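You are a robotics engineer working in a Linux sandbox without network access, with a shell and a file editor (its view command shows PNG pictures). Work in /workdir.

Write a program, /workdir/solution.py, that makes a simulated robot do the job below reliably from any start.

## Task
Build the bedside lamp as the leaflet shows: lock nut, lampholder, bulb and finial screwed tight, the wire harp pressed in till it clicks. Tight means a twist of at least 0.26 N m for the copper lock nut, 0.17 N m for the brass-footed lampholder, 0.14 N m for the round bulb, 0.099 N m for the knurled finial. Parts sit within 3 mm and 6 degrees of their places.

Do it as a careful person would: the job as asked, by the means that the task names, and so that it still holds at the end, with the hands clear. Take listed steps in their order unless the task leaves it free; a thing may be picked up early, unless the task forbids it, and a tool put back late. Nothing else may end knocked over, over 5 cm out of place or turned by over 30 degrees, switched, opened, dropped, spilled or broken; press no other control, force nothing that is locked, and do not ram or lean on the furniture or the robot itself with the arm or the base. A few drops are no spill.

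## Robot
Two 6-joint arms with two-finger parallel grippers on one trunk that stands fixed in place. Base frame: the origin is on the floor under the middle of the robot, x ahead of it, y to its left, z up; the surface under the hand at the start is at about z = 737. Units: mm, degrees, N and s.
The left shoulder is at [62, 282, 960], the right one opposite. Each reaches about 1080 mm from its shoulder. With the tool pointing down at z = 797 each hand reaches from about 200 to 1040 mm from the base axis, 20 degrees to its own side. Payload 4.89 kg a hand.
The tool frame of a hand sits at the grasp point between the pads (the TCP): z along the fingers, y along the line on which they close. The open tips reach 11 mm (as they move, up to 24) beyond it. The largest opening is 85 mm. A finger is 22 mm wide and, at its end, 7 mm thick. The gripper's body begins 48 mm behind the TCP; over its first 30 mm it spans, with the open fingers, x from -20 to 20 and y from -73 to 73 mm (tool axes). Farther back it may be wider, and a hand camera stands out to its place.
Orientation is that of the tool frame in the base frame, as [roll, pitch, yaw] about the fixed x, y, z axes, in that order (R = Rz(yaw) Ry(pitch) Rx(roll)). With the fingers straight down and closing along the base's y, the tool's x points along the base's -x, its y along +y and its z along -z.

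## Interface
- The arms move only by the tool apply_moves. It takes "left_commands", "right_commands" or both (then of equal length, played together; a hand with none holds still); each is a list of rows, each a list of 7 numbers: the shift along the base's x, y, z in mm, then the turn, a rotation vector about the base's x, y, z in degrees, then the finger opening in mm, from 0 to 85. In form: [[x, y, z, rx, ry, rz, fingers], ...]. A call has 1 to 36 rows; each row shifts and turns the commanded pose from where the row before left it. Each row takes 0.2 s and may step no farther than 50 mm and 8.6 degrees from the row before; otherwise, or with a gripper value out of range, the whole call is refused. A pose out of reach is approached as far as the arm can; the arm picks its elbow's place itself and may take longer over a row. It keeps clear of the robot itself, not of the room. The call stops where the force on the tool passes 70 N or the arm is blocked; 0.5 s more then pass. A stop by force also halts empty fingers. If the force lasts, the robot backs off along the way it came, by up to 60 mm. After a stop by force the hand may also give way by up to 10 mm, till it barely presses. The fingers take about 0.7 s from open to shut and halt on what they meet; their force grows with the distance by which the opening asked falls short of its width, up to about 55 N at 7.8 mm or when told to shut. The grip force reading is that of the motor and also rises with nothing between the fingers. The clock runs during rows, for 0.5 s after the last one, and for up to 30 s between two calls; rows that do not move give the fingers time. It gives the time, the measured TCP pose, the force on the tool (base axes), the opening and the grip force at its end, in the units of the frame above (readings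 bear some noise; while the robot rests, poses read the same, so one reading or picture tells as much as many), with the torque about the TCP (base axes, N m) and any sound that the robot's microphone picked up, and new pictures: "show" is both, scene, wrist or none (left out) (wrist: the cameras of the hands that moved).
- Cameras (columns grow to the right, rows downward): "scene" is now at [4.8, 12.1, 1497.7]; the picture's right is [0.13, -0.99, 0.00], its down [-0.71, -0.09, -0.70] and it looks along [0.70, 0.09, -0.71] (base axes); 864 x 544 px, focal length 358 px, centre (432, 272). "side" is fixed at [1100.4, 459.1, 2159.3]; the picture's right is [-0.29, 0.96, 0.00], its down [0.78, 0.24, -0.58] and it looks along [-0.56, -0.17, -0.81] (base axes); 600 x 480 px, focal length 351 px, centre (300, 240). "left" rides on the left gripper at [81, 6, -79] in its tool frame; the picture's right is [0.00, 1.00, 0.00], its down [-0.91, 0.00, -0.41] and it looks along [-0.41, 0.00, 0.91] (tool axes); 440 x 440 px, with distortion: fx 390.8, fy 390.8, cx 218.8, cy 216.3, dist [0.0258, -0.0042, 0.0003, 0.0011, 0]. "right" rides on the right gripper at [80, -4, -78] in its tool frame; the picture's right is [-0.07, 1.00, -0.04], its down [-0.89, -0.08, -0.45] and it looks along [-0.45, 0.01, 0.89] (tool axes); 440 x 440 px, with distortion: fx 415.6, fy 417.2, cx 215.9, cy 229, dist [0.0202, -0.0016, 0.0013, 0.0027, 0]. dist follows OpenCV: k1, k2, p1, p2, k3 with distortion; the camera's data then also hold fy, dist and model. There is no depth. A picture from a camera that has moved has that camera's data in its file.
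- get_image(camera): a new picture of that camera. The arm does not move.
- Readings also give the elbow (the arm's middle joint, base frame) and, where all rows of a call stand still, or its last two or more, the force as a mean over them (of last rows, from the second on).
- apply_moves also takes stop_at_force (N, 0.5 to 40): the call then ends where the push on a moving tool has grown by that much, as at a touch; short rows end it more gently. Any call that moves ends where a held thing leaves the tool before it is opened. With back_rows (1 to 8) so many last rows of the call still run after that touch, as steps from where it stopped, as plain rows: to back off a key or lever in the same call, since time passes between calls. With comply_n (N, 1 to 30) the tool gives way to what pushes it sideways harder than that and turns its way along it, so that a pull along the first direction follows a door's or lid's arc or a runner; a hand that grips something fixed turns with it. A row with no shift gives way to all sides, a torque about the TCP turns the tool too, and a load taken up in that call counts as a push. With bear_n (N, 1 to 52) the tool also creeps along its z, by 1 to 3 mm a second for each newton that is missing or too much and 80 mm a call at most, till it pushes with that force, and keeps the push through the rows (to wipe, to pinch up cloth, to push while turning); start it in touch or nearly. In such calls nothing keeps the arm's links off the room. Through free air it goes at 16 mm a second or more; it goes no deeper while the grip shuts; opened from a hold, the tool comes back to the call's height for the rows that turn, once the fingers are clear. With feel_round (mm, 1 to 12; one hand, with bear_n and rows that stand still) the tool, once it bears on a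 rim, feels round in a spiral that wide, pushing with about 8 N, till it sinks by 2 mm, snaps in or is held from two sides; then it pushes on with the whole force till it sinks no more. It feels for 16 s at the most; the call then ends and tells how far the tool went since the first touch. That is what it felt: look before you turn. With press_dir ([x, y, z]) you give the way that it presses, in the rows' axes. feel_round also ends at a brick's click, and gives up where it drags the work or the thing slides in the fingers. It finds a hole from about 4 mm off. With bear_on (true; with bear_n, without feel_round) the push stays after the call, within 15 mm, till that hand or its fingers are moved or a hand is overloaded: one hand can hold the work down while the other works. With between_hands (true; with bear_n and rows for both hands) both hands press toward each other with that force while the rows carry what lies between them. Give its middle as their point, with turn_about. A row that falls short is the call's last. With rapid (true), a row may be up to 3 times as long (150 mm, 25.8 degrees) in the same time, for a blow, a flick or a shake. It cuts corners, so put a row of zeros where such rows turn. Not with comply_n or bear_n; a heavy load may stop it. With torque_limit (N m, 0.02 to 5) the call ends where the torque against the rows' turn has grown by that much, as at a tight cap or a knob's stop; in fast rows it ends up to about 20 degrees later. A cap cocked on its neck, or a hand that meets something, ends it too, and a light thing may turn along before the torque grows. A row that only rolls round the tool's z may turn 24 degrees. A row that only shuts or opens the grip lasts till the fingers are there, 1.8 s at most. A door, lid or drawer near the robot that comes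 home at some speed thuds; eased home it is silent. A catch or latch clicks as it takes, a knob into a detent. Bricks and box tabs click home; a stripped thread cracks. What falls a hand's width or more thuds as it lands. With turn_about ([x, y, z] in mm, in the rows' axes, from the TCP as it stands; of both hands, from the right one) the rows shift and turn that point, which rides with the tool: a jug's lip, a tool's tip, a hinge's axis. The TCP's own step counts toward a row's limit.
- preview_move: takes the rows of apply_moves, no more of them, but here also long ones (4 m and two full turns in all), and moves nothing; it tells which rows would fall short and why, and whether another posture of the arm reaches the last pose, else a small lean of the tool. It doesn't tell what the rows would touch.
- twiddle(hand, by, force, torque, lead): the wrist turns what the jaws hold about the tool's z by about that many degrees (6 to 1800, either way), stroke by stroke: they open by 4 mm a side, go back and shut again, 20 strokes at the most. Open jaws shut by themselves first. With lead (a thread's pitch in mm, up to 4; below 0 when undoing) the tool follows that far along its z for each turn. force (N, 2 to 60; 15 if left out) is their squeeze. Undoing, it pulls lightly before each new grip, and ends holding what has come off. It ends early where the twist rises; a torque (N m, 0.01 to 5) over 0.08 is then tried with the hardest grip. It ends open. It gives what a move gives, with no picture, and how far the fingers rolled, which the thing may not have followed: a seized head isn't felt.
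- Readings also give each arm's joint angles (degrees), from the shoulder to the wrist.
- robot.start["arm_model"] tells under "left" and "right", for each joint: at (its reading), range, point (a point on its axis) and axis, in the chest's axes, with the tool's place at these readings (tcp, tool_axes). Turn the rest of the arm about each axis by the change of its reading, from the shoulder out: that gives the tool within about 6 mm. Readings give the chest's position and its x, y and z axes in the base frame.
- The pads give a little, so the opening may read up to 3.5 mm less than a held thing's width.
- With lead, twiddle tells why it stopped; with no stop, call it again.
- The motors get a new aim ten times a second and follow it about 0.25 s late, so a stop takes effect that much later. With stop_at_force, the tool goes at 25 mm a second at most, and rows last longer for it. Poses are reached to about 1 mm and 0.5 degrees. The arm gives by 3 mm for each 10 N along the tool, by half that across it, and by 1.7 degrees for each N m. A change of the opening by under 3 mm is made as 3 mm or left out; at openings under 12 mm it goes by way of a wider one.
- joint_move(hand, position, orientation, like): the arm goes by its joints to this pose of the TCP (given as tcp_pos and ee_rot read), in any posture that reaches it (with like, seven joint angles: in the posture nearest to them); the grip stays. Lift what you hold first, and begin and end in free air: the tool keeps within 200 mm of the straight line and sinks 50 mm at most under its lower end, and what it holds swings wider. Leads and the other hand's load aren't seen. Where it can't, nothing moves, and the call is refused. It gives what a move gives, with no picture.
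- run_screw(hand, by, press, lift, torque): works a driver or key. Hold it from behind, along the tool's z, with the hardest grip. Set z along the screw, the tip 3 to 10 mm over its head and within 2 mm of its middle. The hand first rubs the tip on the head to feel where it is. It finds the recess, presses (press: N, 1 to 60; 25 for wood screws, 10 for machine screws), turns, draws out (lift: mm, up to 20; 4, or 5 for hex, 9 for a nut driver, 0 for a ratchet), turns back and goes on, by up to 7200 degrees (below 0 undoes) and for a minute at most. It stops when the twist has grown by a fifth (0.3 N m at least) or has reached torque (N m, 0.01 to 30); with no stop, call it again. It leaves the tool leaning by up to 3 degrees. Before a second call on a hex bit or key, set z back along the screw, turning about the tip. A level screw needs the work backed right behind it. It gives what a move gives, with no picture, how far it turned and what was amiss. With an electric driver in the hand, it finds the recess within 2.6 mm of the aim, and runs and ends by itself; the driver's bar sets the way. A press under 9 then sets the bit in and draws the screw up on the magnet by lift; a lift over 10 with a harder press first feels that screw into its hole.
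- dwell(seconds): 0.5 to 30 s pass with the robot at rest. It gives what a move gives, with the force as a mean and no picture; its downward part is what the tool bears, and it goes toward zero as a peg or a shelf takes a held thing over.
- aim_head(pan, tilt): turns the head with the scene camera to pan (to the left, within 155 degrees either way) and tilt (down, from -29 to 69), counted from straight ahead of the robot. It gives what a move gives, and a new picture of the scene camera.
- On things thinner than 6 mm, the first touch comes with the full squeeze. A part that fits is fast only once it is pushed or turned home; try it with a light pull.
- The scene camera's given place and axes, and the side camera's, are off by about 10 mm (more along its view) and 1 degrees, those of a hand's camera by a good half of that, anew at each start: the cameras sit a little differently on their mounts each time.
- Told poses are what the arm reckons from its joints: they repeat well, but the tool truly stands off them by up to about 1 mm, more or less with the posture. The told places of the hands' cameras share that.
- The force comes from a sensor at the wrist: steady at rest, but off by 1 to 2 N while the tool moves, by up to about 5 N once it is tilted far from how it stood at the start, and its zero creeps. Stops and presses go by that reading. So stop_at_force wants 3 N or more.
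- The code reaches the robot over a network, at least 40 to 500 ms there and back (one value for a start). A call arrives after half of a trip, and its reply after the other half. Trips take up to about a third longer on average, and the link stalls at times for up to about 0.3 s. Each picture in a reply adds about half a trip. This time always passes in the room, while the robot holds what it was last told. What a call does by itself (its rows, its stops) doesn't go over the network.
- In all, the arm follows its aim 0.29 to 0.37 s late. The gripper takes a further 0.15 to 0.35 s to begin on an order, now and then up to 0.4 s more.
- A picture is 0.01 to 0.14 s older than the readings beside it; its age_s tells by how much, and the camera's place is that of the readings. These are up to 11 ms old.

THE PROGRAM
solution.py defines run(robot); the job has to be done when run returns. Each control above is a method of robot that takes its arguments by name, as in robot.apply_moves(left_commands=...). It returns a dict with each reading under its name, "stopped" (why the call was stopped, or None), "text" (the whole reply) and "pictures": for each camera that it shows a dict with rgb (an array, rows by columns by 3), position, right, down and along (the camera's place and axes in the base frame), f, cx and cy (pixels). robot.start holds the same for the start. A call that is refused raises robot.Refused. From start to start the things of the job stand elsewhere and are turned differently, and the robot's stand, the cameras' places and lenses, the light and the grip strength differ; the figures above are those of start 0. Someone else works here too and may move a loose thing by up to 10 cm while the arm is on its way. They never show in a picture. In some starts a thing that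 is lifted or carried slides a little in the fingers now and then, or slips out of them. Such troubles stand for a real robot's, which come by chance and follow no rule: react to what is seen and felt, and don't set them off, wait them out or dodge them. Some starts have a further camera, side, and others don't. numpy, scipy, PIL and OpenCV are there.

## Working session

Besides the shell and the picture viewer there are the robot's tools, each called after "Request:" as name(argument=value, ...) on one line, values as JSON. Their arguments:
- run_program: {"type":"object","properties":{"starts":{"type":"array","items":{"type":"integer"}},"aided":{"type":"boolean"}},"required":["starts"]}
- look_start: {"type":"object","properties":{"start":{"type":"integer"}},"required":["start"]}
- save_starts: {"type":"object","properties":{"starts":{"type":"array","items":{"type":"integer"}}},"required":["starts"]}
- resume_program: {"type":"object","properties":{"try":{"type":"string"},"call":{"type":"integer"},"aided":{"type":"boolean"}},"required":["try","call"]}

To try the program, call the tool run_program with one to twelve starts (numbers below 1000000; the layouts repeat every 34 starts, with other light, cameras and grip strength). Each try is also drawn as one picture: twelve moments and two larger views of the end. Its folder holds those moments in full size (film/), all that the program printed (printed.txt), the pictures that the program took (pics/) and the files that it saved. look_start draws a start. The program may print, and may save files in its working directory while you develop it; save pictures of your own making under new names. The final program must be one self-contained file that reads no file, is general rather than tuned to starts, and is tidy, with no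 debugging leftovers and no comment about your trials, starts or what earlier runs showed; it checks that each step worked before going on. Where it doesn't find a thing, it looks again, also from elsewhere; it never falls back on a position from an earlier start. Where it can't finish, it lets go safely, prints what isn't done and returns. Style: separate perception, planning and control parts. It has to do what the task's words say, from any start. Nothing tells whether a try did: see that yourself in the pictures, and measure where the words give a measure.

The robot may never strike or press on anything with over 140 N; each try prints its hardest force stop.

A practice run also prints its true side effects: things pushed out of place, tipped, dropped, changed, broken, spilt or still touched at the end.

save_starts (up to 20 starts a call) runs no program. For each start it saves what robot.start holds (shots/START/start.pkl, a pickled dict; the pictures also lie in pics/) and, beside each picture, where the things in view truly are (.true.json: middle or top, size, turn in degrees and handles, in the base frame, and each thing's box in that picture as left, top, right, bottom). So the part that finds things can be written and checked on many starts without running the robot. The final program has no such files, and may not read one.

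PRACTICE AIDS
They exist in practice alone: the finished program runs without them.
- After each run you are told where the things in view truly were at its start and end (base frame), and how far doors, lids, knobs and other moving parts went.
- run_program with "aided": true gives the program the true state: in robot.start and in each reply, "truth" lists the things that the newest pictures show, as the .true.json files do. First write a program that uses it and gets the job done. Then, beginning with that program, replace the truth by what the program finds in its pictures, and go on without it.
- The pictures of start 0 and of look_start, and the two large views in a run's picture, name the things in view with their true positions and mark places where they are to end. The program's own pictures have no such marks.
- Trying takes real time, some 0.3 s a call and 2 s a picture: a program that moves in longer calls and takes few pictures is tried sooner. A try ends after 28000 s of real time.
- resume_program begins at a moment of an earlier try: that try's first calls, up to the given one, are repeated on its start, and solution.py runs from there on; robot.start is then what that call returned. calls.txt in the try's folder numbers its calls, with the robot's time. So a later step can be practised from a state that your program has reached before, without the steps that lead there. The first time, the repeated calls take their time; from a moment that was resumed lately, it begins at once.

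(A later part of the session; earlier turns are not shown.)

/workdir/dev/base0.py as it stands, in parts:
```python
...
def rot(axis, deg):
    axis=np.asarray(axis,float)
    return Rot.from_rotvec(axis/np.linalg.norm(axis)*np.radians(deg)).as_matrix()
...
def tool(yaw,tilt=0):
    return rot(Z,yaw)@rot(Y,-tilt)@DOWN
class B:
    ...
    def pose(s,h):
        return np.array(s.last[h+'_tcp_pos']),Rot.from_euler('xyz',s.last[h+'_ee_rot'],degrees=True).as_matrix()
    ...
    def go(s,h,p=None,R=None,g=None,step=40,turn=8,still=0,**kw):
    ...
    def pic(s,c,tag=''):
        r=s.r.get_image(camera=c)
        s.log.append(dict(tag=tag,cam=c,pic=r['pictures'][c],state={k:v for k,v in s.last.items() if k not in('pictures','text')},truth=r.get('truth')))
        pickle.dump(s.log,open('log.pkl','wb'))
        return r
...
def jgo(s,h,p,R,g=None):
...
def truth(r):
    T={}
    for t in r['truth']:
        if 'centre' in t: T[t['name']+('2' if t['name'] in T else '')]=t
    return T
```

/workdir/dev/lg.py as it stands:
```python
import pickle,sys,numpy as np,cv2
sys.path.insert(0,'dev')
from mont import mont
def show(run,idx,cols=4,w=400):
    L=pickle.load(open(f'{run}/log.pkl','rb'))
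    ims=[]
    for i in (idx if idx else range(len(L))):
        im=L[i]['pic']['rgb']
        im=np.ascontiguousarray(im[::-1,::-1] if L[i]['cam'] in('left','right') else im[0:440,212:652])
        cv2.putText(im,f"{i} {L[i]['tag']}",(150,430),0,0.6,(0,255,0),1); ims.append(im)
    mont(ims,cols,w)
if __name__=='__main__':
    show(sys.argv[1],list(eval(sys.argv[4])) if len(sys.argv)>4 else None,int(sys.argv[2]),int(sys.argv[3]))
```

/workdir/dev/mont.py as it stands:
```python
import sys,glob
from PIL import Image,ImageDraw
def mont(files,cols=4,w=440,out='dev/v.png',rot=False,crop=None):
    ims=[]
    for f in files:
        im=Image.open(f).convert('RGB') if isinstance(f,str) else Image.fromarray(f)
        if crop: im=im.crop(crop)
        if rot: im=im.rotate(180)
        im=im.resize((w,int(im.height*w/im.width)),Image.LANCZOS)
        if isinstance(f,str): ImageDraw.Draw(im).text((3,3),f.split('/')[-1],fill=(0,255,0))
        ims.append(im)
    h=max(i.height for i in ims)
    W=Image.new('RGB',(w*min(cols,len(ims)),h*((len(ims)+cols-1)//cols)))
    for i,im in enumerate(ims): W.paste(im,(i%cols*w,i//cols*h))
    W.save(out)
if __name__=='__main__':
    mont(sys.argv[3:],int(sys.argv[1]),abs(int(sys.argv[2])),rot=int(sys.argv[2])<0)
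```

View /workdir/dev/v1.png

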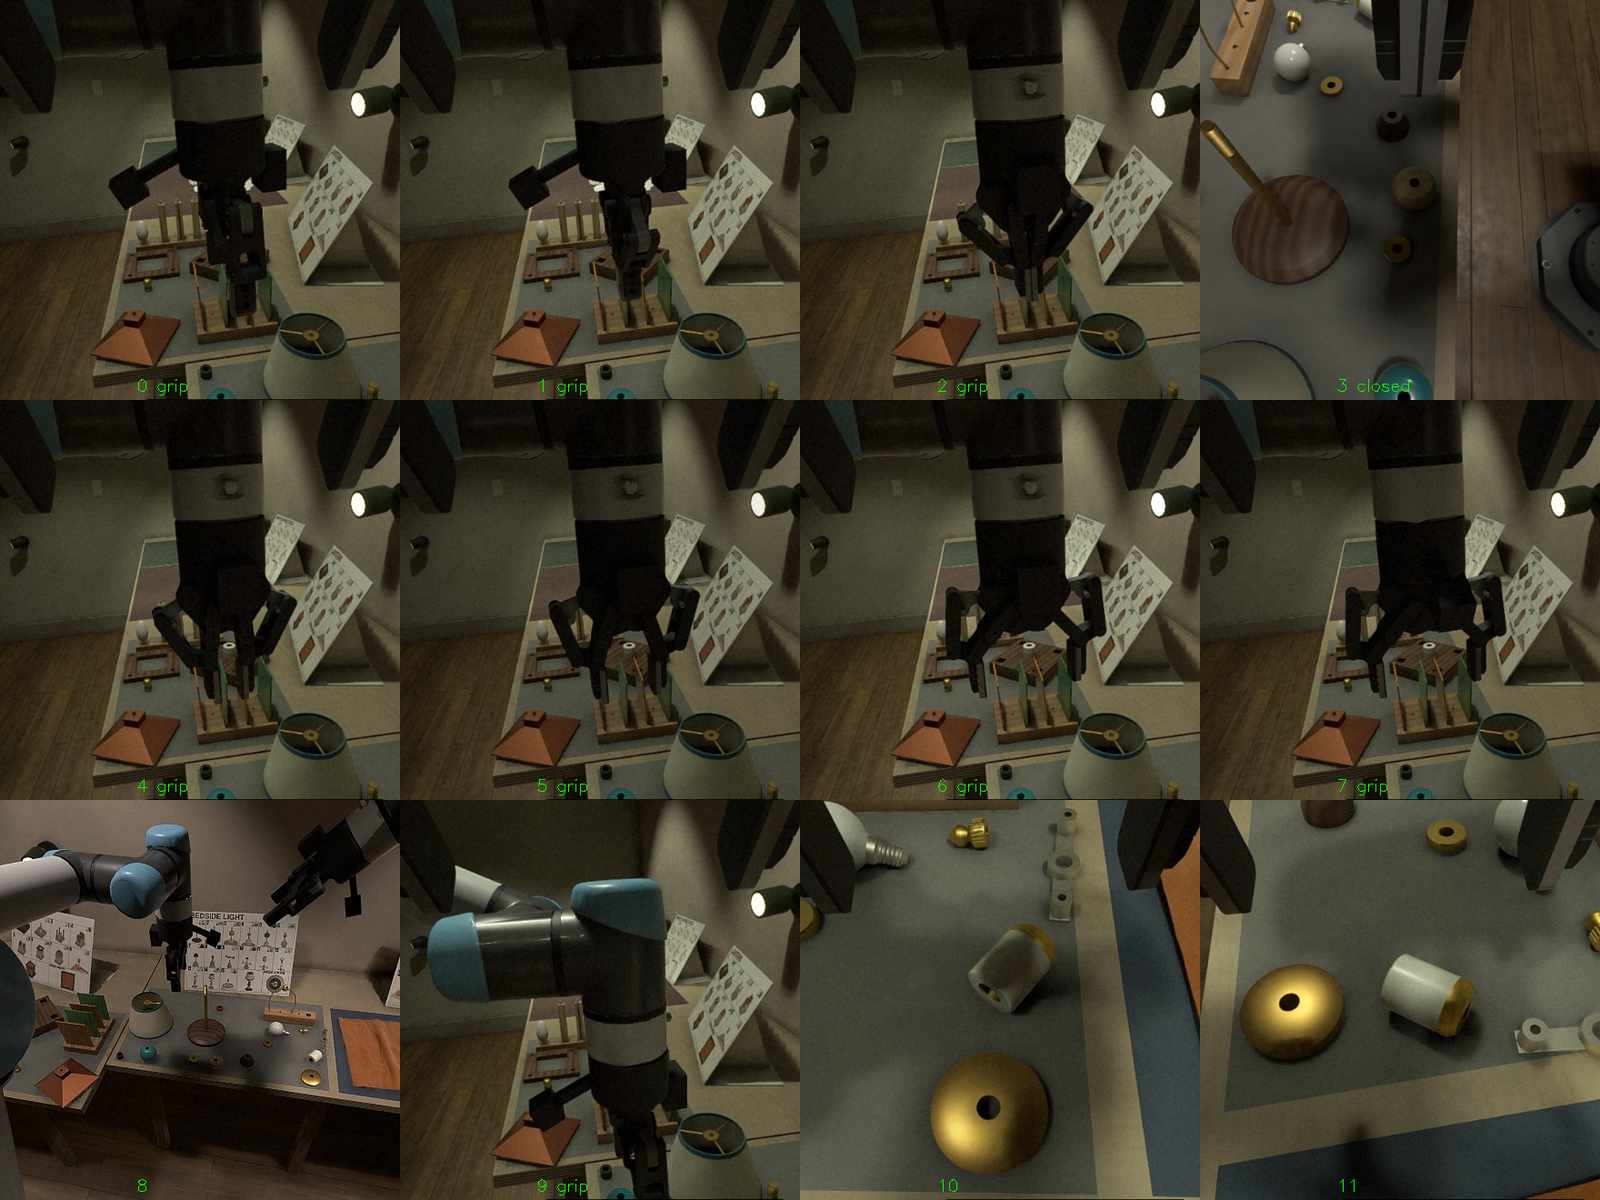

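View /workdir/dev/v.png

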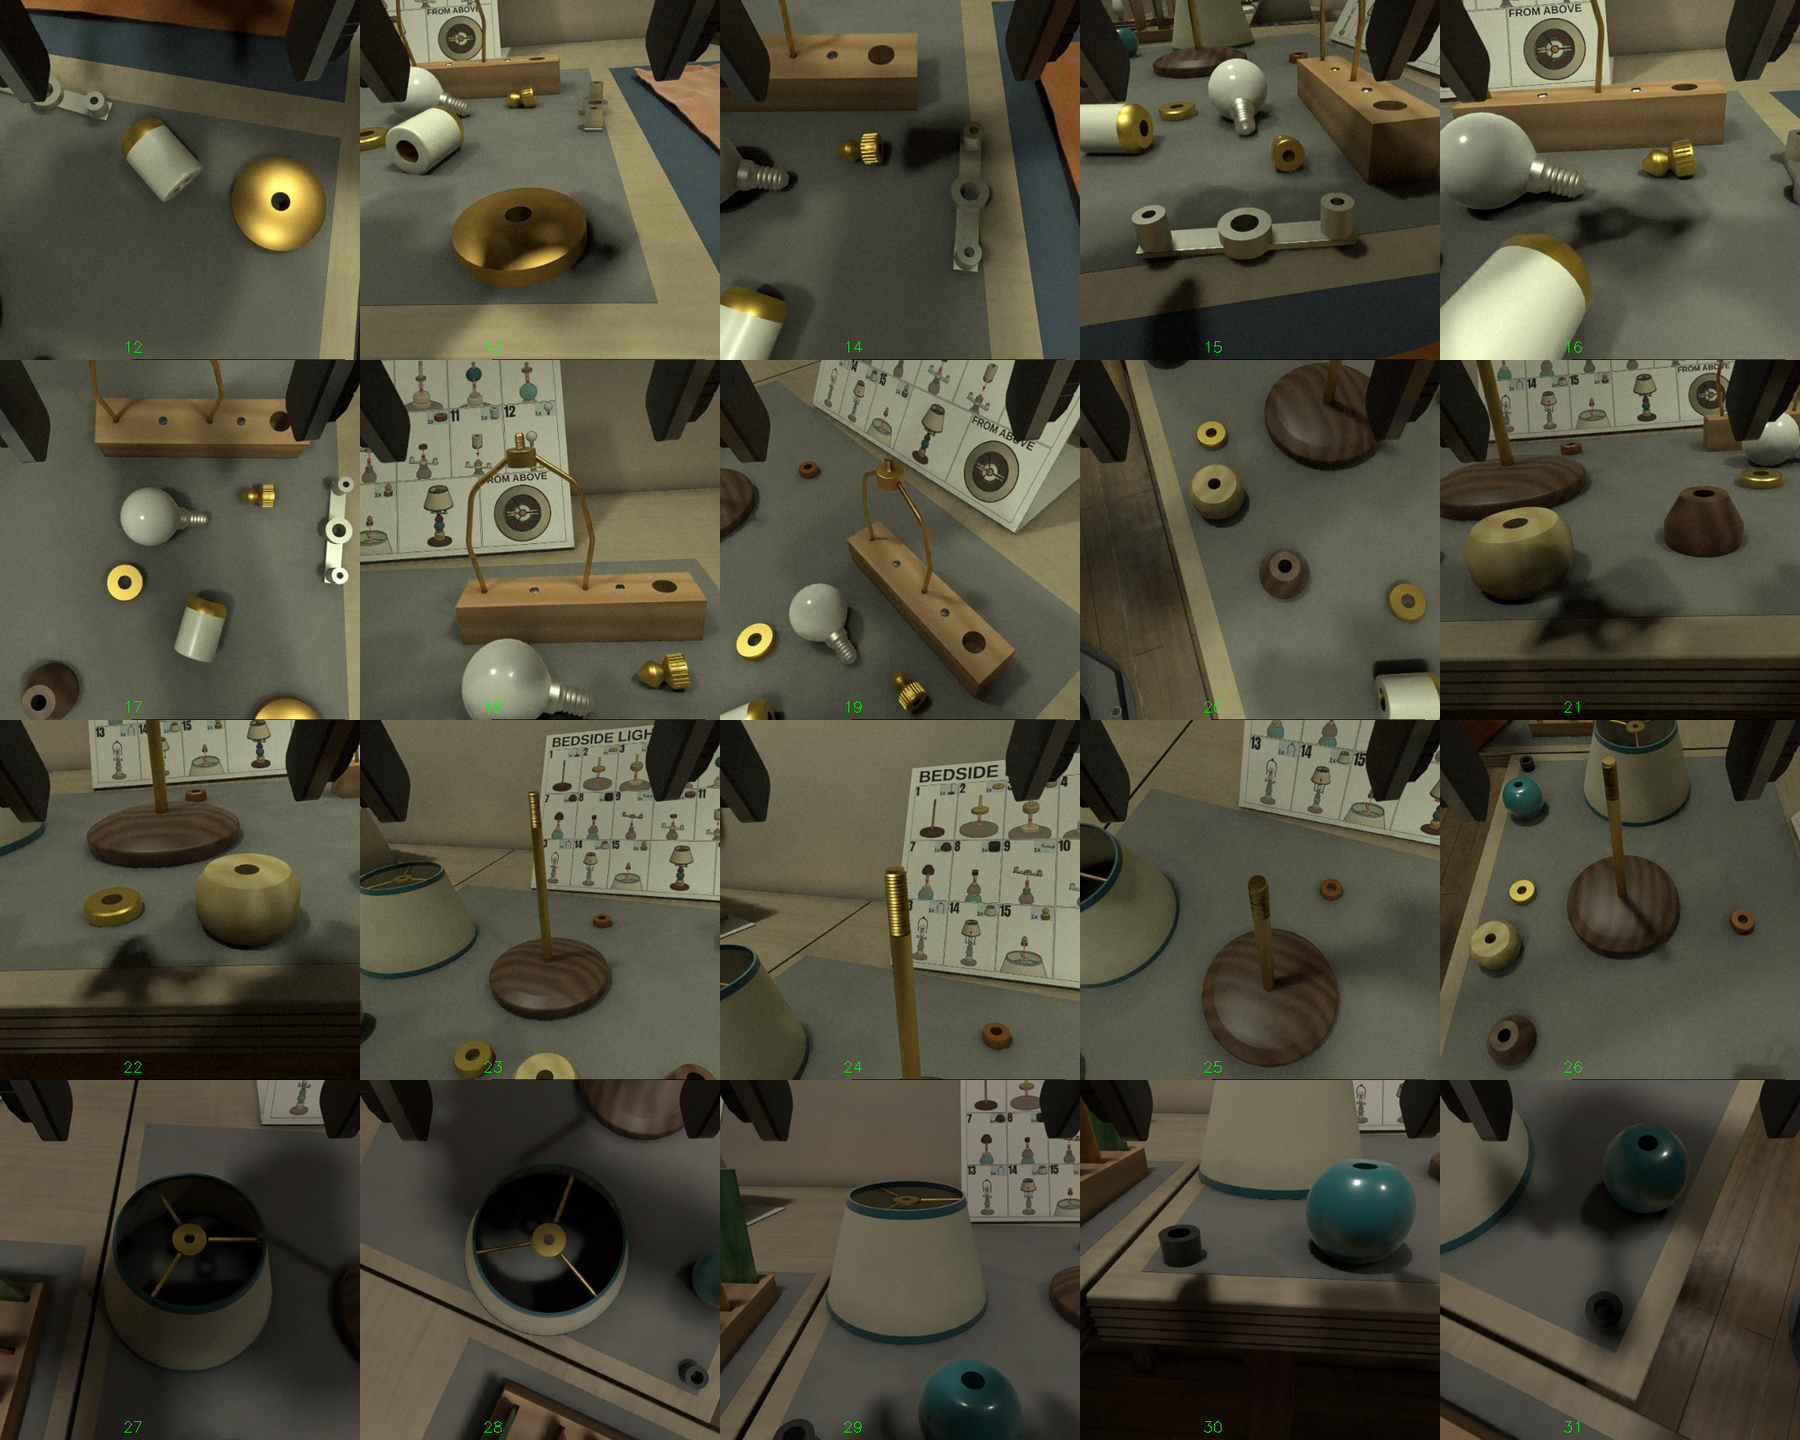

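```bash
cd /workdir
cat > dev/ba0.py <<'E'
import pickle,numpy as np,cv2,itertools,sys
from scipy.spatial.transform import Rotation as Rot
from scipy.optimize import least_squares
L=pickle.load(open('runs/005_start0/log.pkl','rb'))
out={}
for cam in('right','left'):
    V=[l for i,l in enumerate(L) if l['cam']==cam and (i>=10 or i==3)]
    sift=cv2.SIFT_create(contrastThreshold=0.015)
    for v in V:
        p=v['pic'];g=cv2.cvtColor(p['rgb'],cv2.COLOR_RGB2GRAY)
        k,d=sift.detectAndCompute(g,None)
        K=np.array([[p['f'],0,p['cx']],[0,p['fy'],p['cy']],[0,0,1]])
        v['n']=np.c_[cv2.undistortPoints(np.array([q.pt for q in k])[:,None]-0.25,K,p['dist'])[:,0],np.ones(len(k))];v['d']=d
        v['R']=np.c_[p['right'],p['down'],p['along']];v['p']=p['position']
    M=[]
    for i,j in itertools.combinations(range(len(V)),2):
        if np.linalg.norm(V[i]['p']-V[j]['p'])<20: continue
        for a,b in cv2.BFMatcher().knnMatch(V[i]['d'],V[j]['d'],k=2):
            if a.distance<0.7*b.distance: M.append((i,j,V[i]['n'][a.queryIdx],V[j]['n'][a.trainIdx]))
    I,J,A,B=[np.array(x) for x in zip(*M)]
    Rs=np.array([v['R'] for v in V]);Ps=np.array([v['p'] for v in V])
    def res(x,m=slice(None)):
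        R=Rs@Rot.from_rotvec(x[3:],degrees=True).as_matrix();P=Ps+Rs@x[:3]
        a=np.einsum('nij,nj->ni',R[I[m]],A[m]);b=np.einsum('nij,nj->ni',R[J[m]],B[m]);n=np.cross(a,b);nn=np.linalg.norm(n,axis=1);d=P[J[m]]-P[I[m]]
        ta=(np.cross(d,b)*n).sum(1)/nn**2;tb=(np.cross(d,a)*n).sum(1)/nn**2
        return (d*n).sum(1)/nn/np.hypot(ta,tb)*410,np.minimum(ta,tb)
    r,t=res(np.zeros(6));m=(abs(r)<12)&(t>80)
    x=np.zeros(6)
    for sc in(3,1,0.4):
        S=least_squares(lambda x:np.r_[res(x,m)[0],x/np.array([6,6,8,.6,.6,.6])*.3],x,loss='cauchy',f_scale=sc);x=S.x
    r=res(x,m)[0];print(cam,m.sum(),x.round(2),np.median(abs(r)),np.sqrt(np.diag(np.linalg.inv(S.jac.T@S.jac))).round(2)*.4)
    out[cam]=x
pickle.dump(out,open('dev/cal005.pkl','wb'))
E
python3 dev/ba0.py
cat > dev/ortho.py <<'E'
import pickle,numpy as np,cv2,sys
sys.path.insert(0,'dev')
from mont import mont
from scipy.spatial.transform import Rotation as Rot
L=pickle.load(open('runs/005_start0/log.pkl','rb'));C=pickle.load(open('dev/cal005.pkl','rb'))
def ortho(i,c,half,ex=None,ey=(0,0,1),N=580,step=5,gain=1.3,off=(0,0)):
    p=L[i]['pic'];x=C[L[i]['cam']];R0=np.c_[p['right'],p['down'],p['along']]
    R=R0@Rot.from_rotvec(x[3:],degrees=True).as_matrix();P=p['position']+R0@x[:3];c=np.array(c,float);ey=np.array(ey,float)
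    if ex is None: ex=np.cross(c-P,ey);ex/=np.linalg.norm(ex)
    t=(np.arange(N)-N/2)/N*2*half
    G=c+(t[None,:,None]+off[0])*np.array(ex)+(off[1]-t[:,None,None])*ey
    K=np.array([[p['f'],0,p['cx']],[0,p['fy'],p['cy']],[0,0,1]])
    uv=cv2.projectPoints(((G-P)@R).reshape(-1,3),np.zeros(3),np.zeros(3),K,p['dist'])[0].reshape(N,N,2).astype('f')
    im=cv2.remap(p['rgb'],uv,None,cv2.INTER_CUBIC);im=np.clip(255*(im/255.)**(1/gain),0,255).astype('u1')
    ks=np.arange(-300,300,step)
    for a in ks:
        u=int(round((a-off[0])/2/half*N+N/2));v=int(round(-(a-off[1])/2/half*N+N/2))
        if a%(2*step)==0:
            cv2.putText(im,str(a),(u-8,12),0,.4,(0,255,255));cv2.putText(im,str(a),(0,v+4),0,.4,(0,255,255))
        for b in ks:
            v=int(round(-(b-off[1])/2/half*N+N/2));cv2.circle(im,(u,v),1,(255,0,0) if a==0 or b==0 else (0,255,255),-1)
    return im
if __name__=='__main__':
    mont([ortho(1,(650,150,1050),125,(1,0,0),step=10,gain=2.6,off=(0,80)),ortho(6,(650,150,1050),100,(1,0,0),step=10,gain=2.6,off=(0,60)),ortho(4,(650,150,1050),100,(1,0,0),step=10,gain=2.6,off=(0,60)),
    ortho(9,(650,150,930),160,(1,0,0),step=20,gain=2,off=(-50,180)),ortho(18,(872,-143,737.3),95,(-.087,-.996,0),step=10,off=(30,70)),ortho(29,(811,295,737.3),85,step=10,off=(0,50))],3,580)
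E
python3 dev/ortho.py
```

```text
right 1038 [ 0.01 -4.   -3.96 -0.25 -0.17  0.03] 0.19976938256579746 [0.212 0.252 0.224 0.02  0.024 0.012]
left 93 [ 1.58 -2.42  6.1   1.13 -0.13  0.73] 0.22438117451783327 [1.172 0.876 0.72  0.14  0.14  0.124]
```

View /workdir/dev/v.png

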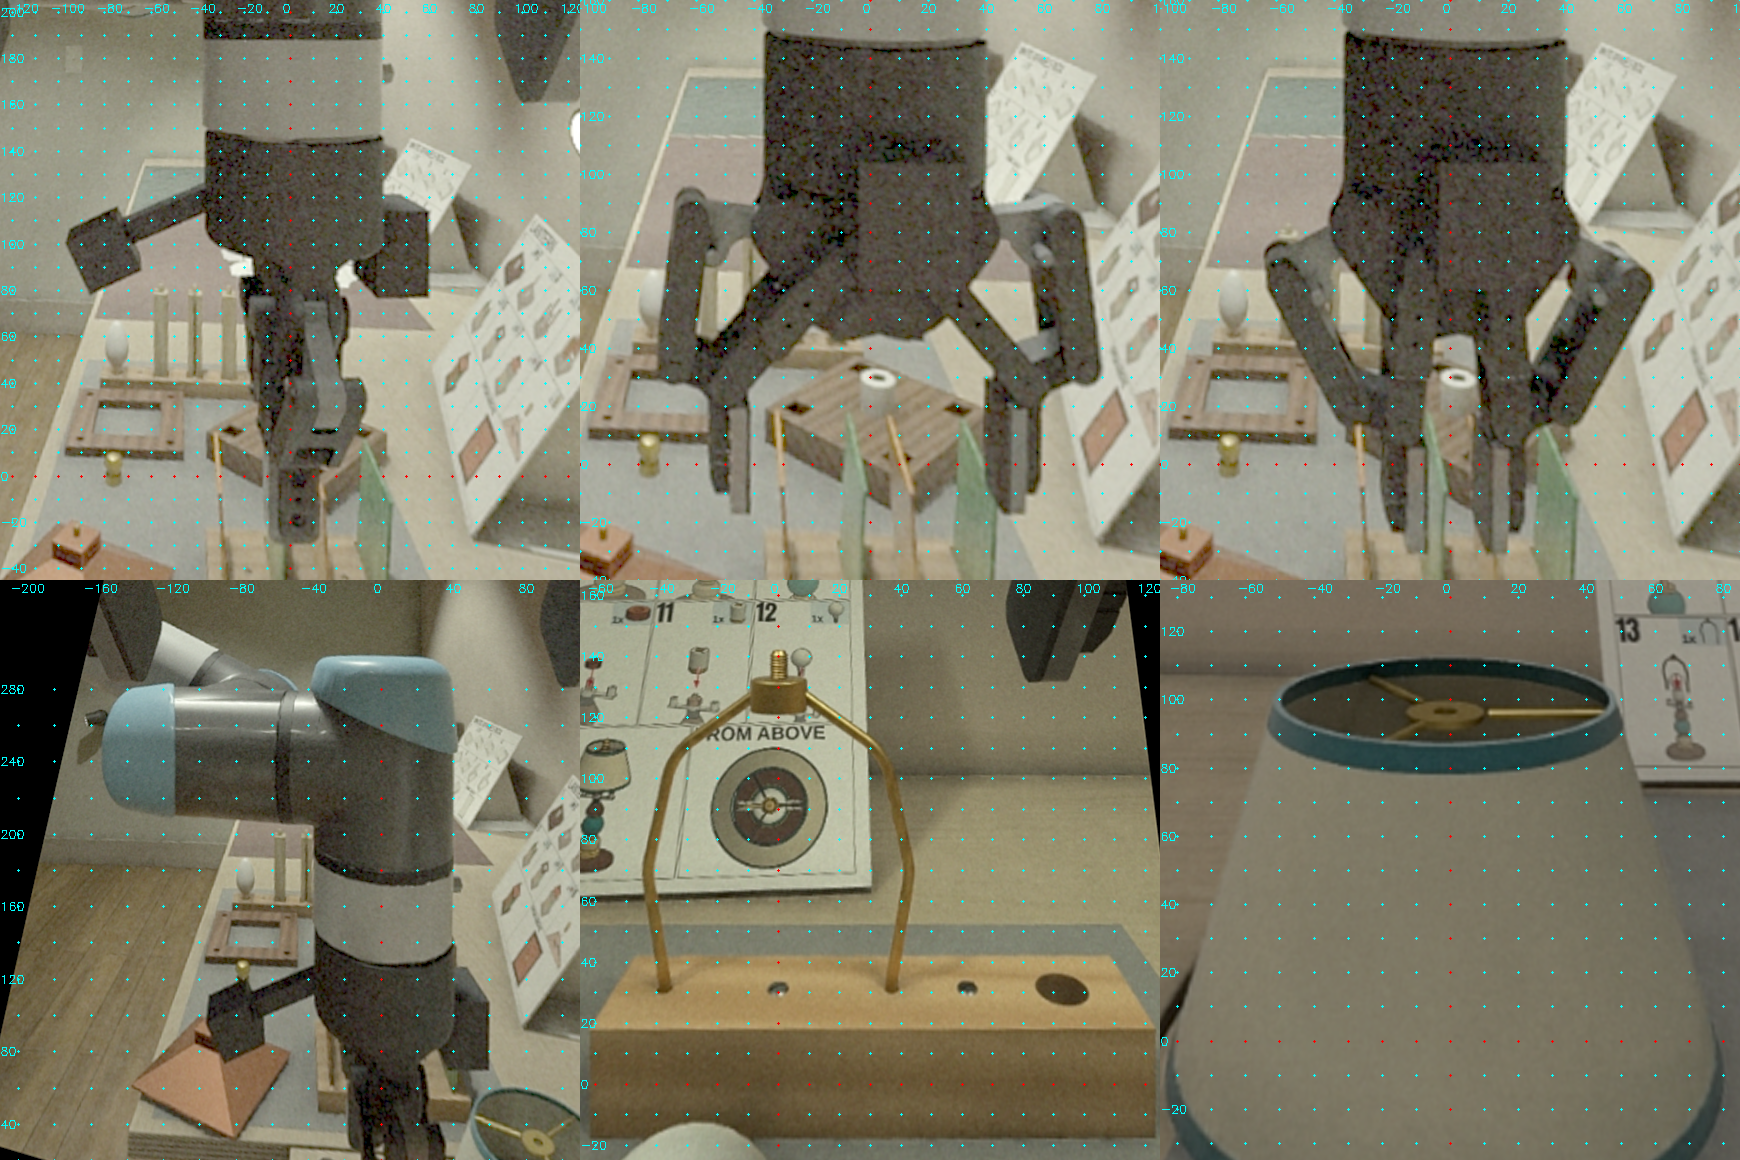

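```bash
cd /workdir; python3 - <<'E'
import sys;sys.path.insert(0,'dev')
from ortho import *
z=737.3
k=dict(N=440)
def ax(a): return (np.cos(np.radians(a)),np.sin(np.radians(a)),0)
mont([ortho(13,(619,-221,z),32,off=(0,5),**k),ortho(22,(641,57,z),28,off=(0,14),**k),ortho(21,(665,-36,z),26,off=(0,13),**k),ortho(22,(778,100,z),68,off=(0,10),step=10,**k),
ortho(24,(778,100,z),25,off=(0,178),**k),ortho(15,(776,-280,z),48,ax(-11),off=(0,8),**k),ortho(17,(776,-280,z+8),48,ax(-11),ax(79),**k),ortho(30,(655,266,z),30,off=(0,22),**k),
ortho(11,(694,-239,z+16),30,ax(-129),ax(-39),**k),ortho(17,(796,-139,z+18),42,ax(-95),ax(-5),**k),ortho(16,(810,-216,z),20,(0,-1,0),off=(0,8),**k),ortho(28,(811,295,z+97),56,(1,0,0),(0,1,0),**k)],4,440)
E
```

```text
(no output)
```

View /workdir/dev/v.png

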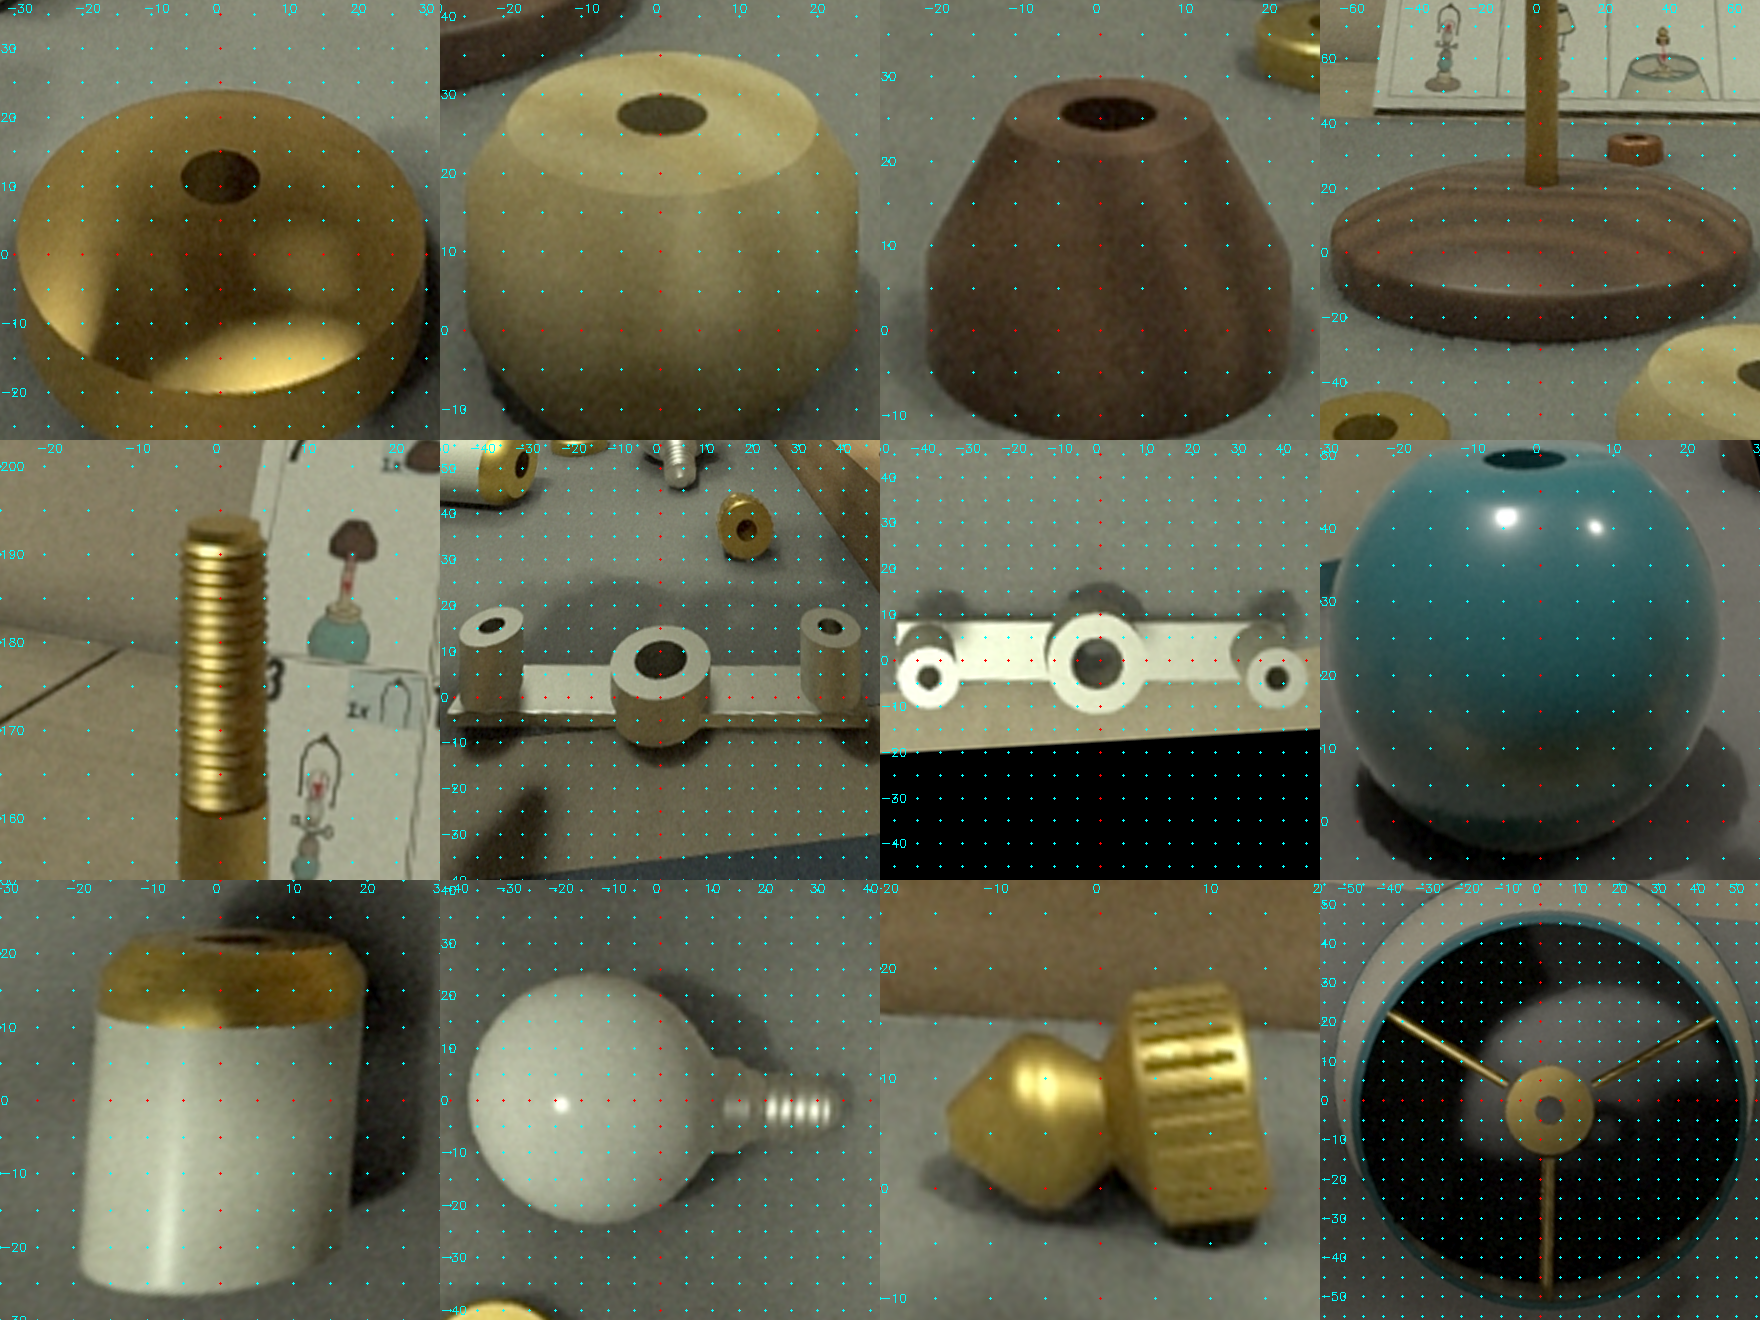

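```bash
cd /workdir; cat >> dev/base0.py <<'E'
def tip(w): return 24-57+np.sqrt(57**2-(w/2-6)**2)
def extra(L): 
    t=[l for l in L['text'].split('\n') if not l.startswith(('clock','left_','right_','chest','head','left joints','right joints'))]
    if t: print('   >>',' | '.join(t))
_say=B.say
def say(s,h,p=None): _say(s,h,p); extra(s.last)
B.say=say
def tr(s,cam,tag=''):
    s.T=getattr(s,'T',{}); s.T.update(truth(s.pic(cam,tag))); return s.T
B.tr=tr
def call(s,name,h,**kw):
    s.last=getattr(s.r,name)(**kw); s.cmd[h]=s.pose(h); print(name,{k:v for k,v in kw.items() if 'commands' not in k}); s.say(h)
B.call=call
def still(s,h,n=3,**kw): s.call('apply_moves',h,**{h+'_commands':[[0,0,0,0,0,0,s.grip[h]]]*n},**kw)
B.still=still
def tp(t): return (t['centre'],t['yaw'],t['tilt'],t['foot_top_z'])
E
cat dev/base0.py > solution.py; cat >> solution.py <<'E'
def run(robot):
    b=B(robot); t0=time.time(); b.T=truth(robot.start); T=b.T; z0=737.3
    home={'left':[550,480,1080],'right':[550,-350,1080]}
    b.jgo('left',home['left'],tool(0))
    h='right'
    b.jgo(h,[778,100,980],tool(0),40); b.go(h,[778,100,925]); b.go(h,g=0); b.still(h); b.go(h,[778,100,945],step=5); b.still(h)
    b.go(h,[770,30,945],step=10); b.go(h,[770,30,920],step=2,stop_at_force=6); b.go(h,g=40); b.go(h,[770,30,1020]); b.tr(h); print(tp(T['round lamp foot']))
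    rod=np.array(T['round lamp foot']['centre'][:2]); top=932; seat=z0+21
    for n,h,w,H,gz,R in [('brass foot cup','right',56,12.5,4,tool(0,35)),('maple barrel','right',48,29,14,tool(0,48)@rot(Z,180)),('brass ring2','right',30,8.5,4,tool(0,48)@rot(Z,180)),
            ('glazed ball','left',52,45,22,tool(0,30)),('brass ring','right',30,8.5,4,tool(0,25)),('walnut cone','right',42,27,4,tool(0,15)),('black neck sleeve','left',20,14,7,tool(0,0)),('harp saddle','right',21,9,4,tool(-11,0))]:
        print('=====',n)
        o='left' if h=='right' else 'right'
        if np.linalg.norm(b.cmd[o][0]-home[o])>10: b.jgo(o,home[o],tool(0))
        c0=np.array(truth(robot.start)[n]['centre'])
        b.jgo(h,[c0[0]-60,c0[1],1020],tool(0),w+20); r=b.pic(h)
        c=np.array(min([t for t in r['truth'] if t['name']==n.strip('2')],key=lambda t:np.linalg.norm(t['centre']-c0))['centre']); c[2]=z0+gz
        ct,st=-R[2,2],abs(R[2,0]); dz=min(10,(gz-1)/(ct+st)); 
        loc=np.array([-np.sign(R[2,0])*(11-dz) if st>.01 else 0,0,tip(w)-dz])
        p=c-R@loc
        b.jgo(h,p+[0,0,90],R); b.go(h,p+[0,0,8],step=20); b.go(h,p,stop_at_force=8); b.go(h,g=0); p=b.cmd[h][0]; off=p-[c[0],c[1],z0]
        b.go(h,[p[0],p[1],top+30+off[2]]); b.still(h); b.tr(h,'held')
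        b.jgo(h,np.r_[rod,top+30]+off,R); b.go(h,np.r_[rod,top+4]+off,step=10); b.tr(h,'over'); print(tp(T[n]))
        b.go(h,np.r_[rod,top-8]+off,step=1,stop_at_force=4)
        if b.last['stopped']:
            b.still(h,5,bear_n=6,feel_round=4,press_dir=[0,0,-1]); b.tr(h,'felt')
        q=b.cmd[h][0]
        b.go(h,[q[0],q[1],seat+off[2]-3],step=5,stop_at_force=8); print('bottom at',b.pose(h)[0][2]-off[2],'expected',seat)
        b.tr(h,'down'); b.go(h,g=w+16); q=b.cmd[h][0]; b.go(h,[q[0],q[1],1000]); b.tr('scene'); print([tp(T[k]) for k in T if k.startswith(n.strip('2'))],tp(T['round lamp foot']))
        seat+=H
    print(time.time()-t0)
E
```

```text
(no output)
```

Request:
run_program(starts=[0], aided=true)

```text
start 0: the program ran to its end; ended at 266 s after 159 calls; force stops 0; side effects: none; picture: runs/006_start0/film.png
truly, at the start (base frame, mm): round lamp foot middle [778.0, 100.0, 835.0], turned 86.0 degrees; brass foot cup middle [619.0, -221.0, 743.0], turned 57.0 degrees; maple barrel middle [641.0, 57.0, 752.0], turned -99.0 degrees; brass ring middle [747.0, -101.0, 741.0], turned 122.0 degrees; glazed ball middle [655.0, 266.0, 760.0], turned -64.0 degrees; brass ring middle [660.0, 127.0, 741.0], turned 11.0 degrees; walnut cone middle [665.0, -36.0, 751.0], turned -102.0 degrees; black neck sleeve middle [649.0, 356.0, 744.0], turned -26.0 degrees; harp saddle middle [776.0, -280.0, 746.0], turned -11.0 degrees; linen shade middle [811.0, 295.0, 787.0], turned 29.0 degrees; copper lock nut middle [905.0, 64.0, 742.0], turned 171.0 degrees; brass-footed lampholder middle [694.0, -239.0, 753.0], turned 137.0 degrees; round bulb middle [796.0, -139.0, 755.0], turned -131.0 degrees; wire harp middle [872.0, -143.0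, 811.0], turned -95.0 degrees; knurled finial middle [810.0, -216.0, 745.0], turned 173.0 degrees; lantern pane middle [666.0, 487.0, 801.0], turned -95.0 degrees
truly, at the end (base frame, mm): round lamp foot middle [770.0, 30.0, 835.0], turned 86.0 degrees; brass foot cup middle [771.0, 30.0, 766.0], turned 56.0 degrees; maple barrel middle [771.0, 30.0, 786.0], turned -100.0 degrees; brass ring middle [770.0, 30.0, 858.0], turned 122.0 degrees; glazed ball middle [771.0, 30.0, 831.0], turned -64.0 degrees; brass ring middle [771.0, 30.0, 805.0], turned 10.0 degrees; walnut cone middle [770.0, 30.0, 876.0], turned -102.0 degrees; black neck sleeve middle [770.0, 30.0, 896.0], turned -26.0 degrees; harp saddle middle [771.0, 30.0, 912.0], turned -11.0 degrees; linen shade middle [811.0, 295.0, 787.0], turned 29.0 degrees; copper lock nut middle [905.0, 64.0, 742.0], turned 171.0 degrees; brass-footed lampholder middle [694.0, -239.0, 753.0], turned 137.0 degrees; round bulb middle [796.0, -139.0, 755.0], turned -131.0 degrees; wire harp middle [872.0, -143.0, 811.0], turned -95.0 degrees; knurled finial middle [810.0, -216.0, 745.0], turned 173.0 degrees; lantern pane middle [666.0, 487.0, 801.0], turned -95.0 degrees
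.6] [-179.7, 0.0, 179.7] F [-0.1, -1.4, 0.2] T [0.19, 0.0, 0.0] w 36.0 0.0
t 235.9 left want [ 770.1   30.2 1000. ] at [769.5, 30.4, 999.6] [-179.7, 0.0, 179.7] F [-0.6, -0.6, -0.1] T [0.09, -0.08, -0.01] w 36.0 0.1
[([770.0, 30.0, 896.0], -26.0, 0, [889.0, 903.0])] ([770.0, 30.0, 835.0], 86.0, 0, [737.0, 932.0])
===== harp saddle
t 239.5 left want [ 550.  480. 1080.] at [549.1, 479.8, 1079.4] [-179.8, 0.2, -179.9] F [0.1, -1.2, -0.1] T [0.18, 0.02, -0.01] w 36.0 0.1
t 242.1 right want [ 716. -280. 1020.] at [715.1, -281.1, 1020.3] [-179.8, 0.0, 179.7] F [-0.8, 1.4, -0.7] T [-0.21, -0.12, 0.01] w 41.5 0.1
t 243.9 right want [ 776.  -280.   852.1] at [775.1, -280.9, 852.0] [-179.9, 0.1, 168.7] F [-0.5, 1.1, -0.1] T [-0.16, -0.07, 0.04] w 41.5 0.1
t 245.6 right want [ 776.  -280.   770.1] at [775.2, -280.9, 770.0] [-179.9, 0.1, 168.7] F [-0.6, 1.0, -0.3] T [-0.16, -0.08, 0.03] w 41.5 0.0
t 246.6 right want [ 776.  -280.   762.1] at [775.3, -280.9, 761.8] [-179.9, 0.1, 168.7] F [-0.7, 0.9, 0.1] T [-0.13, -0.1, 0.03] w 41.5 0.0
t 249.6 right want [ 776.  -280.   762.1] at [775.3, -280.9, 761.8] [-179.9, 0.1, 168.7] F [-0.9, 1.0, 0.2] T [-0.15, -0.12, 0.03] w 20.5 54.6
t 251.5 right want [ 776.  -280.   986.8] at [775.0, -280.2, 986.4] [-179.9, 0.1, 168.7] F [-0.7, 1.1, -1.6] T [-0.18, -0.1, 0.0] w 20.5 54.8
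apply_moves {}
t 252.8 right want None at [775.2, -280.1, 986.3] [-179.9, 0.1, 168.7] F [-0.7, 1.4, -1.4] T [-0.21, -0.1, 0.0] w 20.5 54.7
t 256.1 right want [770.   30.  986.8] at [770.2, 29.1, 987.6] [-179.9, 0.1, 168.7] F [0.0, 0.4, -1.2] T [-0.06, -0.01, 0.0] w 20.5 53.8
t 258.2 right want [770.   30.  960.8] at [770.1, 29.9, 961.4] [-179.8, 0.0, 169.2] F [-0.8, 1.1, -0.2] T [-0.16, -0.12, 0.02] w 20.5 54.2
([770.0, 30.0, 945.0], -11.0, 0, [937.0, 953.0])
t 261.4 right want [770.   30.  948.8] at [770.3, 30.1, 949.1] [-179.8, 0.0, 169.2] F [-0.6, 1.0, -0.7] T [-0.16, -0.08, 0.02] w 20.5 54.3
t 263.1 right want [770.   30.  924.6] at [770.5, 30.5, 927.8] [-179.8, 0.1, 169.2] F [-1.2, 0.8, 4.0] T [-0.2, -0.04, 0.02] w 20.5 54.3
bottom at 902.9779092253725 expected 902.8
t 264.9 right want [770.   30.  924.6] at [770.5, 30.6, 927.7] [-179.8, 0.0, 169.2] F [-0.8, 1.0, 0.1] T [-0.15, -0.1, 0.01] w 37.5 0.1
t 266.0 right want [ 770.   30. 1000.] at [770.4, 29.7, 1000.8] [-179.8, 0.1, 169.2] F [-0.5, 1.5, -1.4] T [-0.22, -0.06, 0.0] w 37.5 0.0
[([771.0, 30.0, 912.0], -11.0, 0, [903.0, 920.0])] ([770.0, 30.0, 835.0], 86.0, 0, [737.0, 932.0])
236.46785855293274
```

```bash
cd /workdir; cat > dev/pr.py <<'E'
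import sys,re
for l in open(sys.argv[1]+'/printed.txt'):
    l=re.sub(r' want (\[.*?\]|None)','',l.rstrip()).replace(', ',' ').replace('right','R').replace('left','L')
    print(l)
E
python3 dev/pr.py runs/006_start0 | sed -n '4,14p'; python3 dev/pr.py runs/006_start0 | grep -v '^t \|^apply_moves {}' | cut -c1-260;  python3 - <<'E'
import sys;sys.path.insert(0,'dev')
from lg import *
L=pickle.load(open('runs/006_start0/log.pkl','rb'))
show('runs/006_start0',[i for i,l in enumerate(L) if l['tag']=='over'],4,400)
E
```

```text
t 6.1 R at [777.5 100.1 924.9] [-179.9 -0.1 180.0] F [-3.1 0.4 0.1] T [-0.45 0.18 0.06] w 9.9 54.4
apply_moves {}
t 7.4 R at [777.5 100.1 924.9] [-179.9 -0.1 180.0] F [-3.4 0.3 0.0] T [-0.19 0.18 0.02] w 9.9 54.6
t 9.1 R at [778.8 100.3 945.0] [-179.9 -0.1 180.0] F [-0.5 1.0 -14.1] T [-0.16 -0.02 -0.01] w 9.9 54.7
apply_moves {}
t 10.4 R at [778.9 100.3 945.1] [-179.9 -0.1 180.0] F [-0.2 0.8 -14.3] T [-0.12 -0.03 -0.01] w 9.9 54.3
t 12.7 R at [769.8 29.5 944.8] [-179.9 -0.1 180.0] F [0.4 0.6 -13.7] T [-0.08 0.09 0.01] w 9.9 54.6
STOPPED stopped in row 13 (R hand): the force on the tool changed by as much as was asked; the commanded pose now lies on the row's line as far along as the tool got
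t 15.9 R at [770.2 29.7 925.2] [180.0 -0.1 180.0] F [-1.1 0.5 -10.4] T [-0.09 -0.09 0.02] w 9.9 55.1
   >> stopped in row 13 (R hand): the force on the tool changed by as much as was asked; the commanded pose now lies on the row's line as far along as the tool got
t 17.4 R at [769.3 29.6 925.3] [180.0 -0.1 180.0] F [0.2 1.0 -0.1] T [-0.15 0.03 0.03] w 40.9 0.0
UNREACHABLE R [778. 100. 980.] None
STOPPED stopped in row 13 (R hand): the force on the tool changed by as much as was asked; the commanded pose now lies on the row's line as far along as the tool got
   >> stopped in row 13 (R hand): the force on the tool changed by as much as was asked; the commanded pose now lies on the row's line as far along as the tool got
([770.0 30.0 835.0] 86.0 0 [737.0 932.0])
===== brass foot cup
([771.0 30.0 942.0] 56.0 0 [935.0 948.0])
STOPPED stopped in row 34 (R hand): the force on the tool changed by as much as was asked; the commanded pose now lies on the row's line as far along as the tool got
   >> stopped in row 34 (R hand): the force on the tool changed by as much as was asked; the commanded pose now lies on the row's line as far along as the tool got
bottom at 760.1489857570436 expected 758.3
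[([771.0 30.0 766.0] 56.0 0 [760.0 772.0])] ([770.0 30.0 835.0] 86.0 0 [737.0 932.0])
===== maple barrel
([770.0 30.0 950.0] -99.0 0 [935.0 965.0])
STOPPED stopped in row 32 (R hand): the force on the tool changed by as much as was asked; the commanded pose now lies on the row's line as far along as the tool got
   >> stopped in row 32 (R hand): the force on the tool changed by as much as was asked; the commanded pose now lies on the row's line as far along as the tool got
bottom at 772.7179462614533 expected 770.8
[([771.0 30.0 787.0] -100.0 0 [772.0 801.0])] ([770.0 30.0 835.0] 86.0 0 [737.0 932.0])
===== brass ring2
([771.0 30.0 940.0] 11.0 0 [936.0 945.0])
STOPPED stopped in row 26 (R hand): the force on the tool changed by as much as was asked; the commanded pose now lies on the row's line as far along as the tool got
   >> stopped in row 26 (R hand): the force on the tool changed by as much as was asked; the commanded pose now lies on the row's line as far along as the tool got
bottom at 800.7447080322414 expected 799.8
[([747.0 -101.0 741.0] 122.0 0 [737.0 746.0]) ([771.0 30.0 805.0] 11.0 0 [801.0 809.0])] ([770.0 30.0 835.0] 86.0 0 [737.0 932.0])
===== glazed ball
([771.0 30.0 957.0] -64.0 0 [935.0 980.0])
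bottom at 809.8140991231423 expected 808.3
[([771.0 30.0 832.0] -64.0 0 [809.0 854.0])] ([770.0 30.0 835.0] 86.0 0 [737.0 932.0])
===== brass ring
([770.0 30.0 941.0] 122.0 0 [936.0 945.0])
bottom at 853.747832162253 expected 853.3
[([770.0 29.0 858.0] 122.0 0 [854.0 862.0]) ([771.0 30.0 805.0] 10.0 0 [801.0 809.0])] ([770.0 30.0 835.0] 86.0 0 [737.0 932.0])
===== walnut cone
([769.0 30.0 949.0] -102.0 1 [936.0 963.0])
bottom at 862.3114041952225 expected 861.8
[([770.0 30.0 876.0] -102.0 0 [862.0 889.0])] ([770.0 30.0 835.0] 86.0 0 [737.0 932.0])
===== black neck sleeve
([770.0 30.0 942.0] -26.0 0 [935.0 949.0])
STOPPED stopped in row 8 (L hand): the force on the tool changed by as much as was asked; the commanded pose now lies on the row's line as far along as the tool got
   >> stopped in row 8 (L hand): the force on the tool changed by as much as was asked; the commanded pose now lies on the row's line as far along as the tool got
bottom at 889.7405240966821 expected 888.8
[([770.0 30.0 896.0] -26.0 0 [889.0 903.0])] ([770.0 30.0 835.0] 86.0 0 [737.0 932.0])
===== harp saddle
([770.0 30.0 945.0] -11.0 0 [937.0 953.0])
bottom at 902.9779092253725 expected 902.8
[([771.0 30.0 912.0] -11.0 0 [903.0 920.0])] ([770.0 30.0 835.0] 86.0 0 [737.0 932.0])
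236.46785855293274
```

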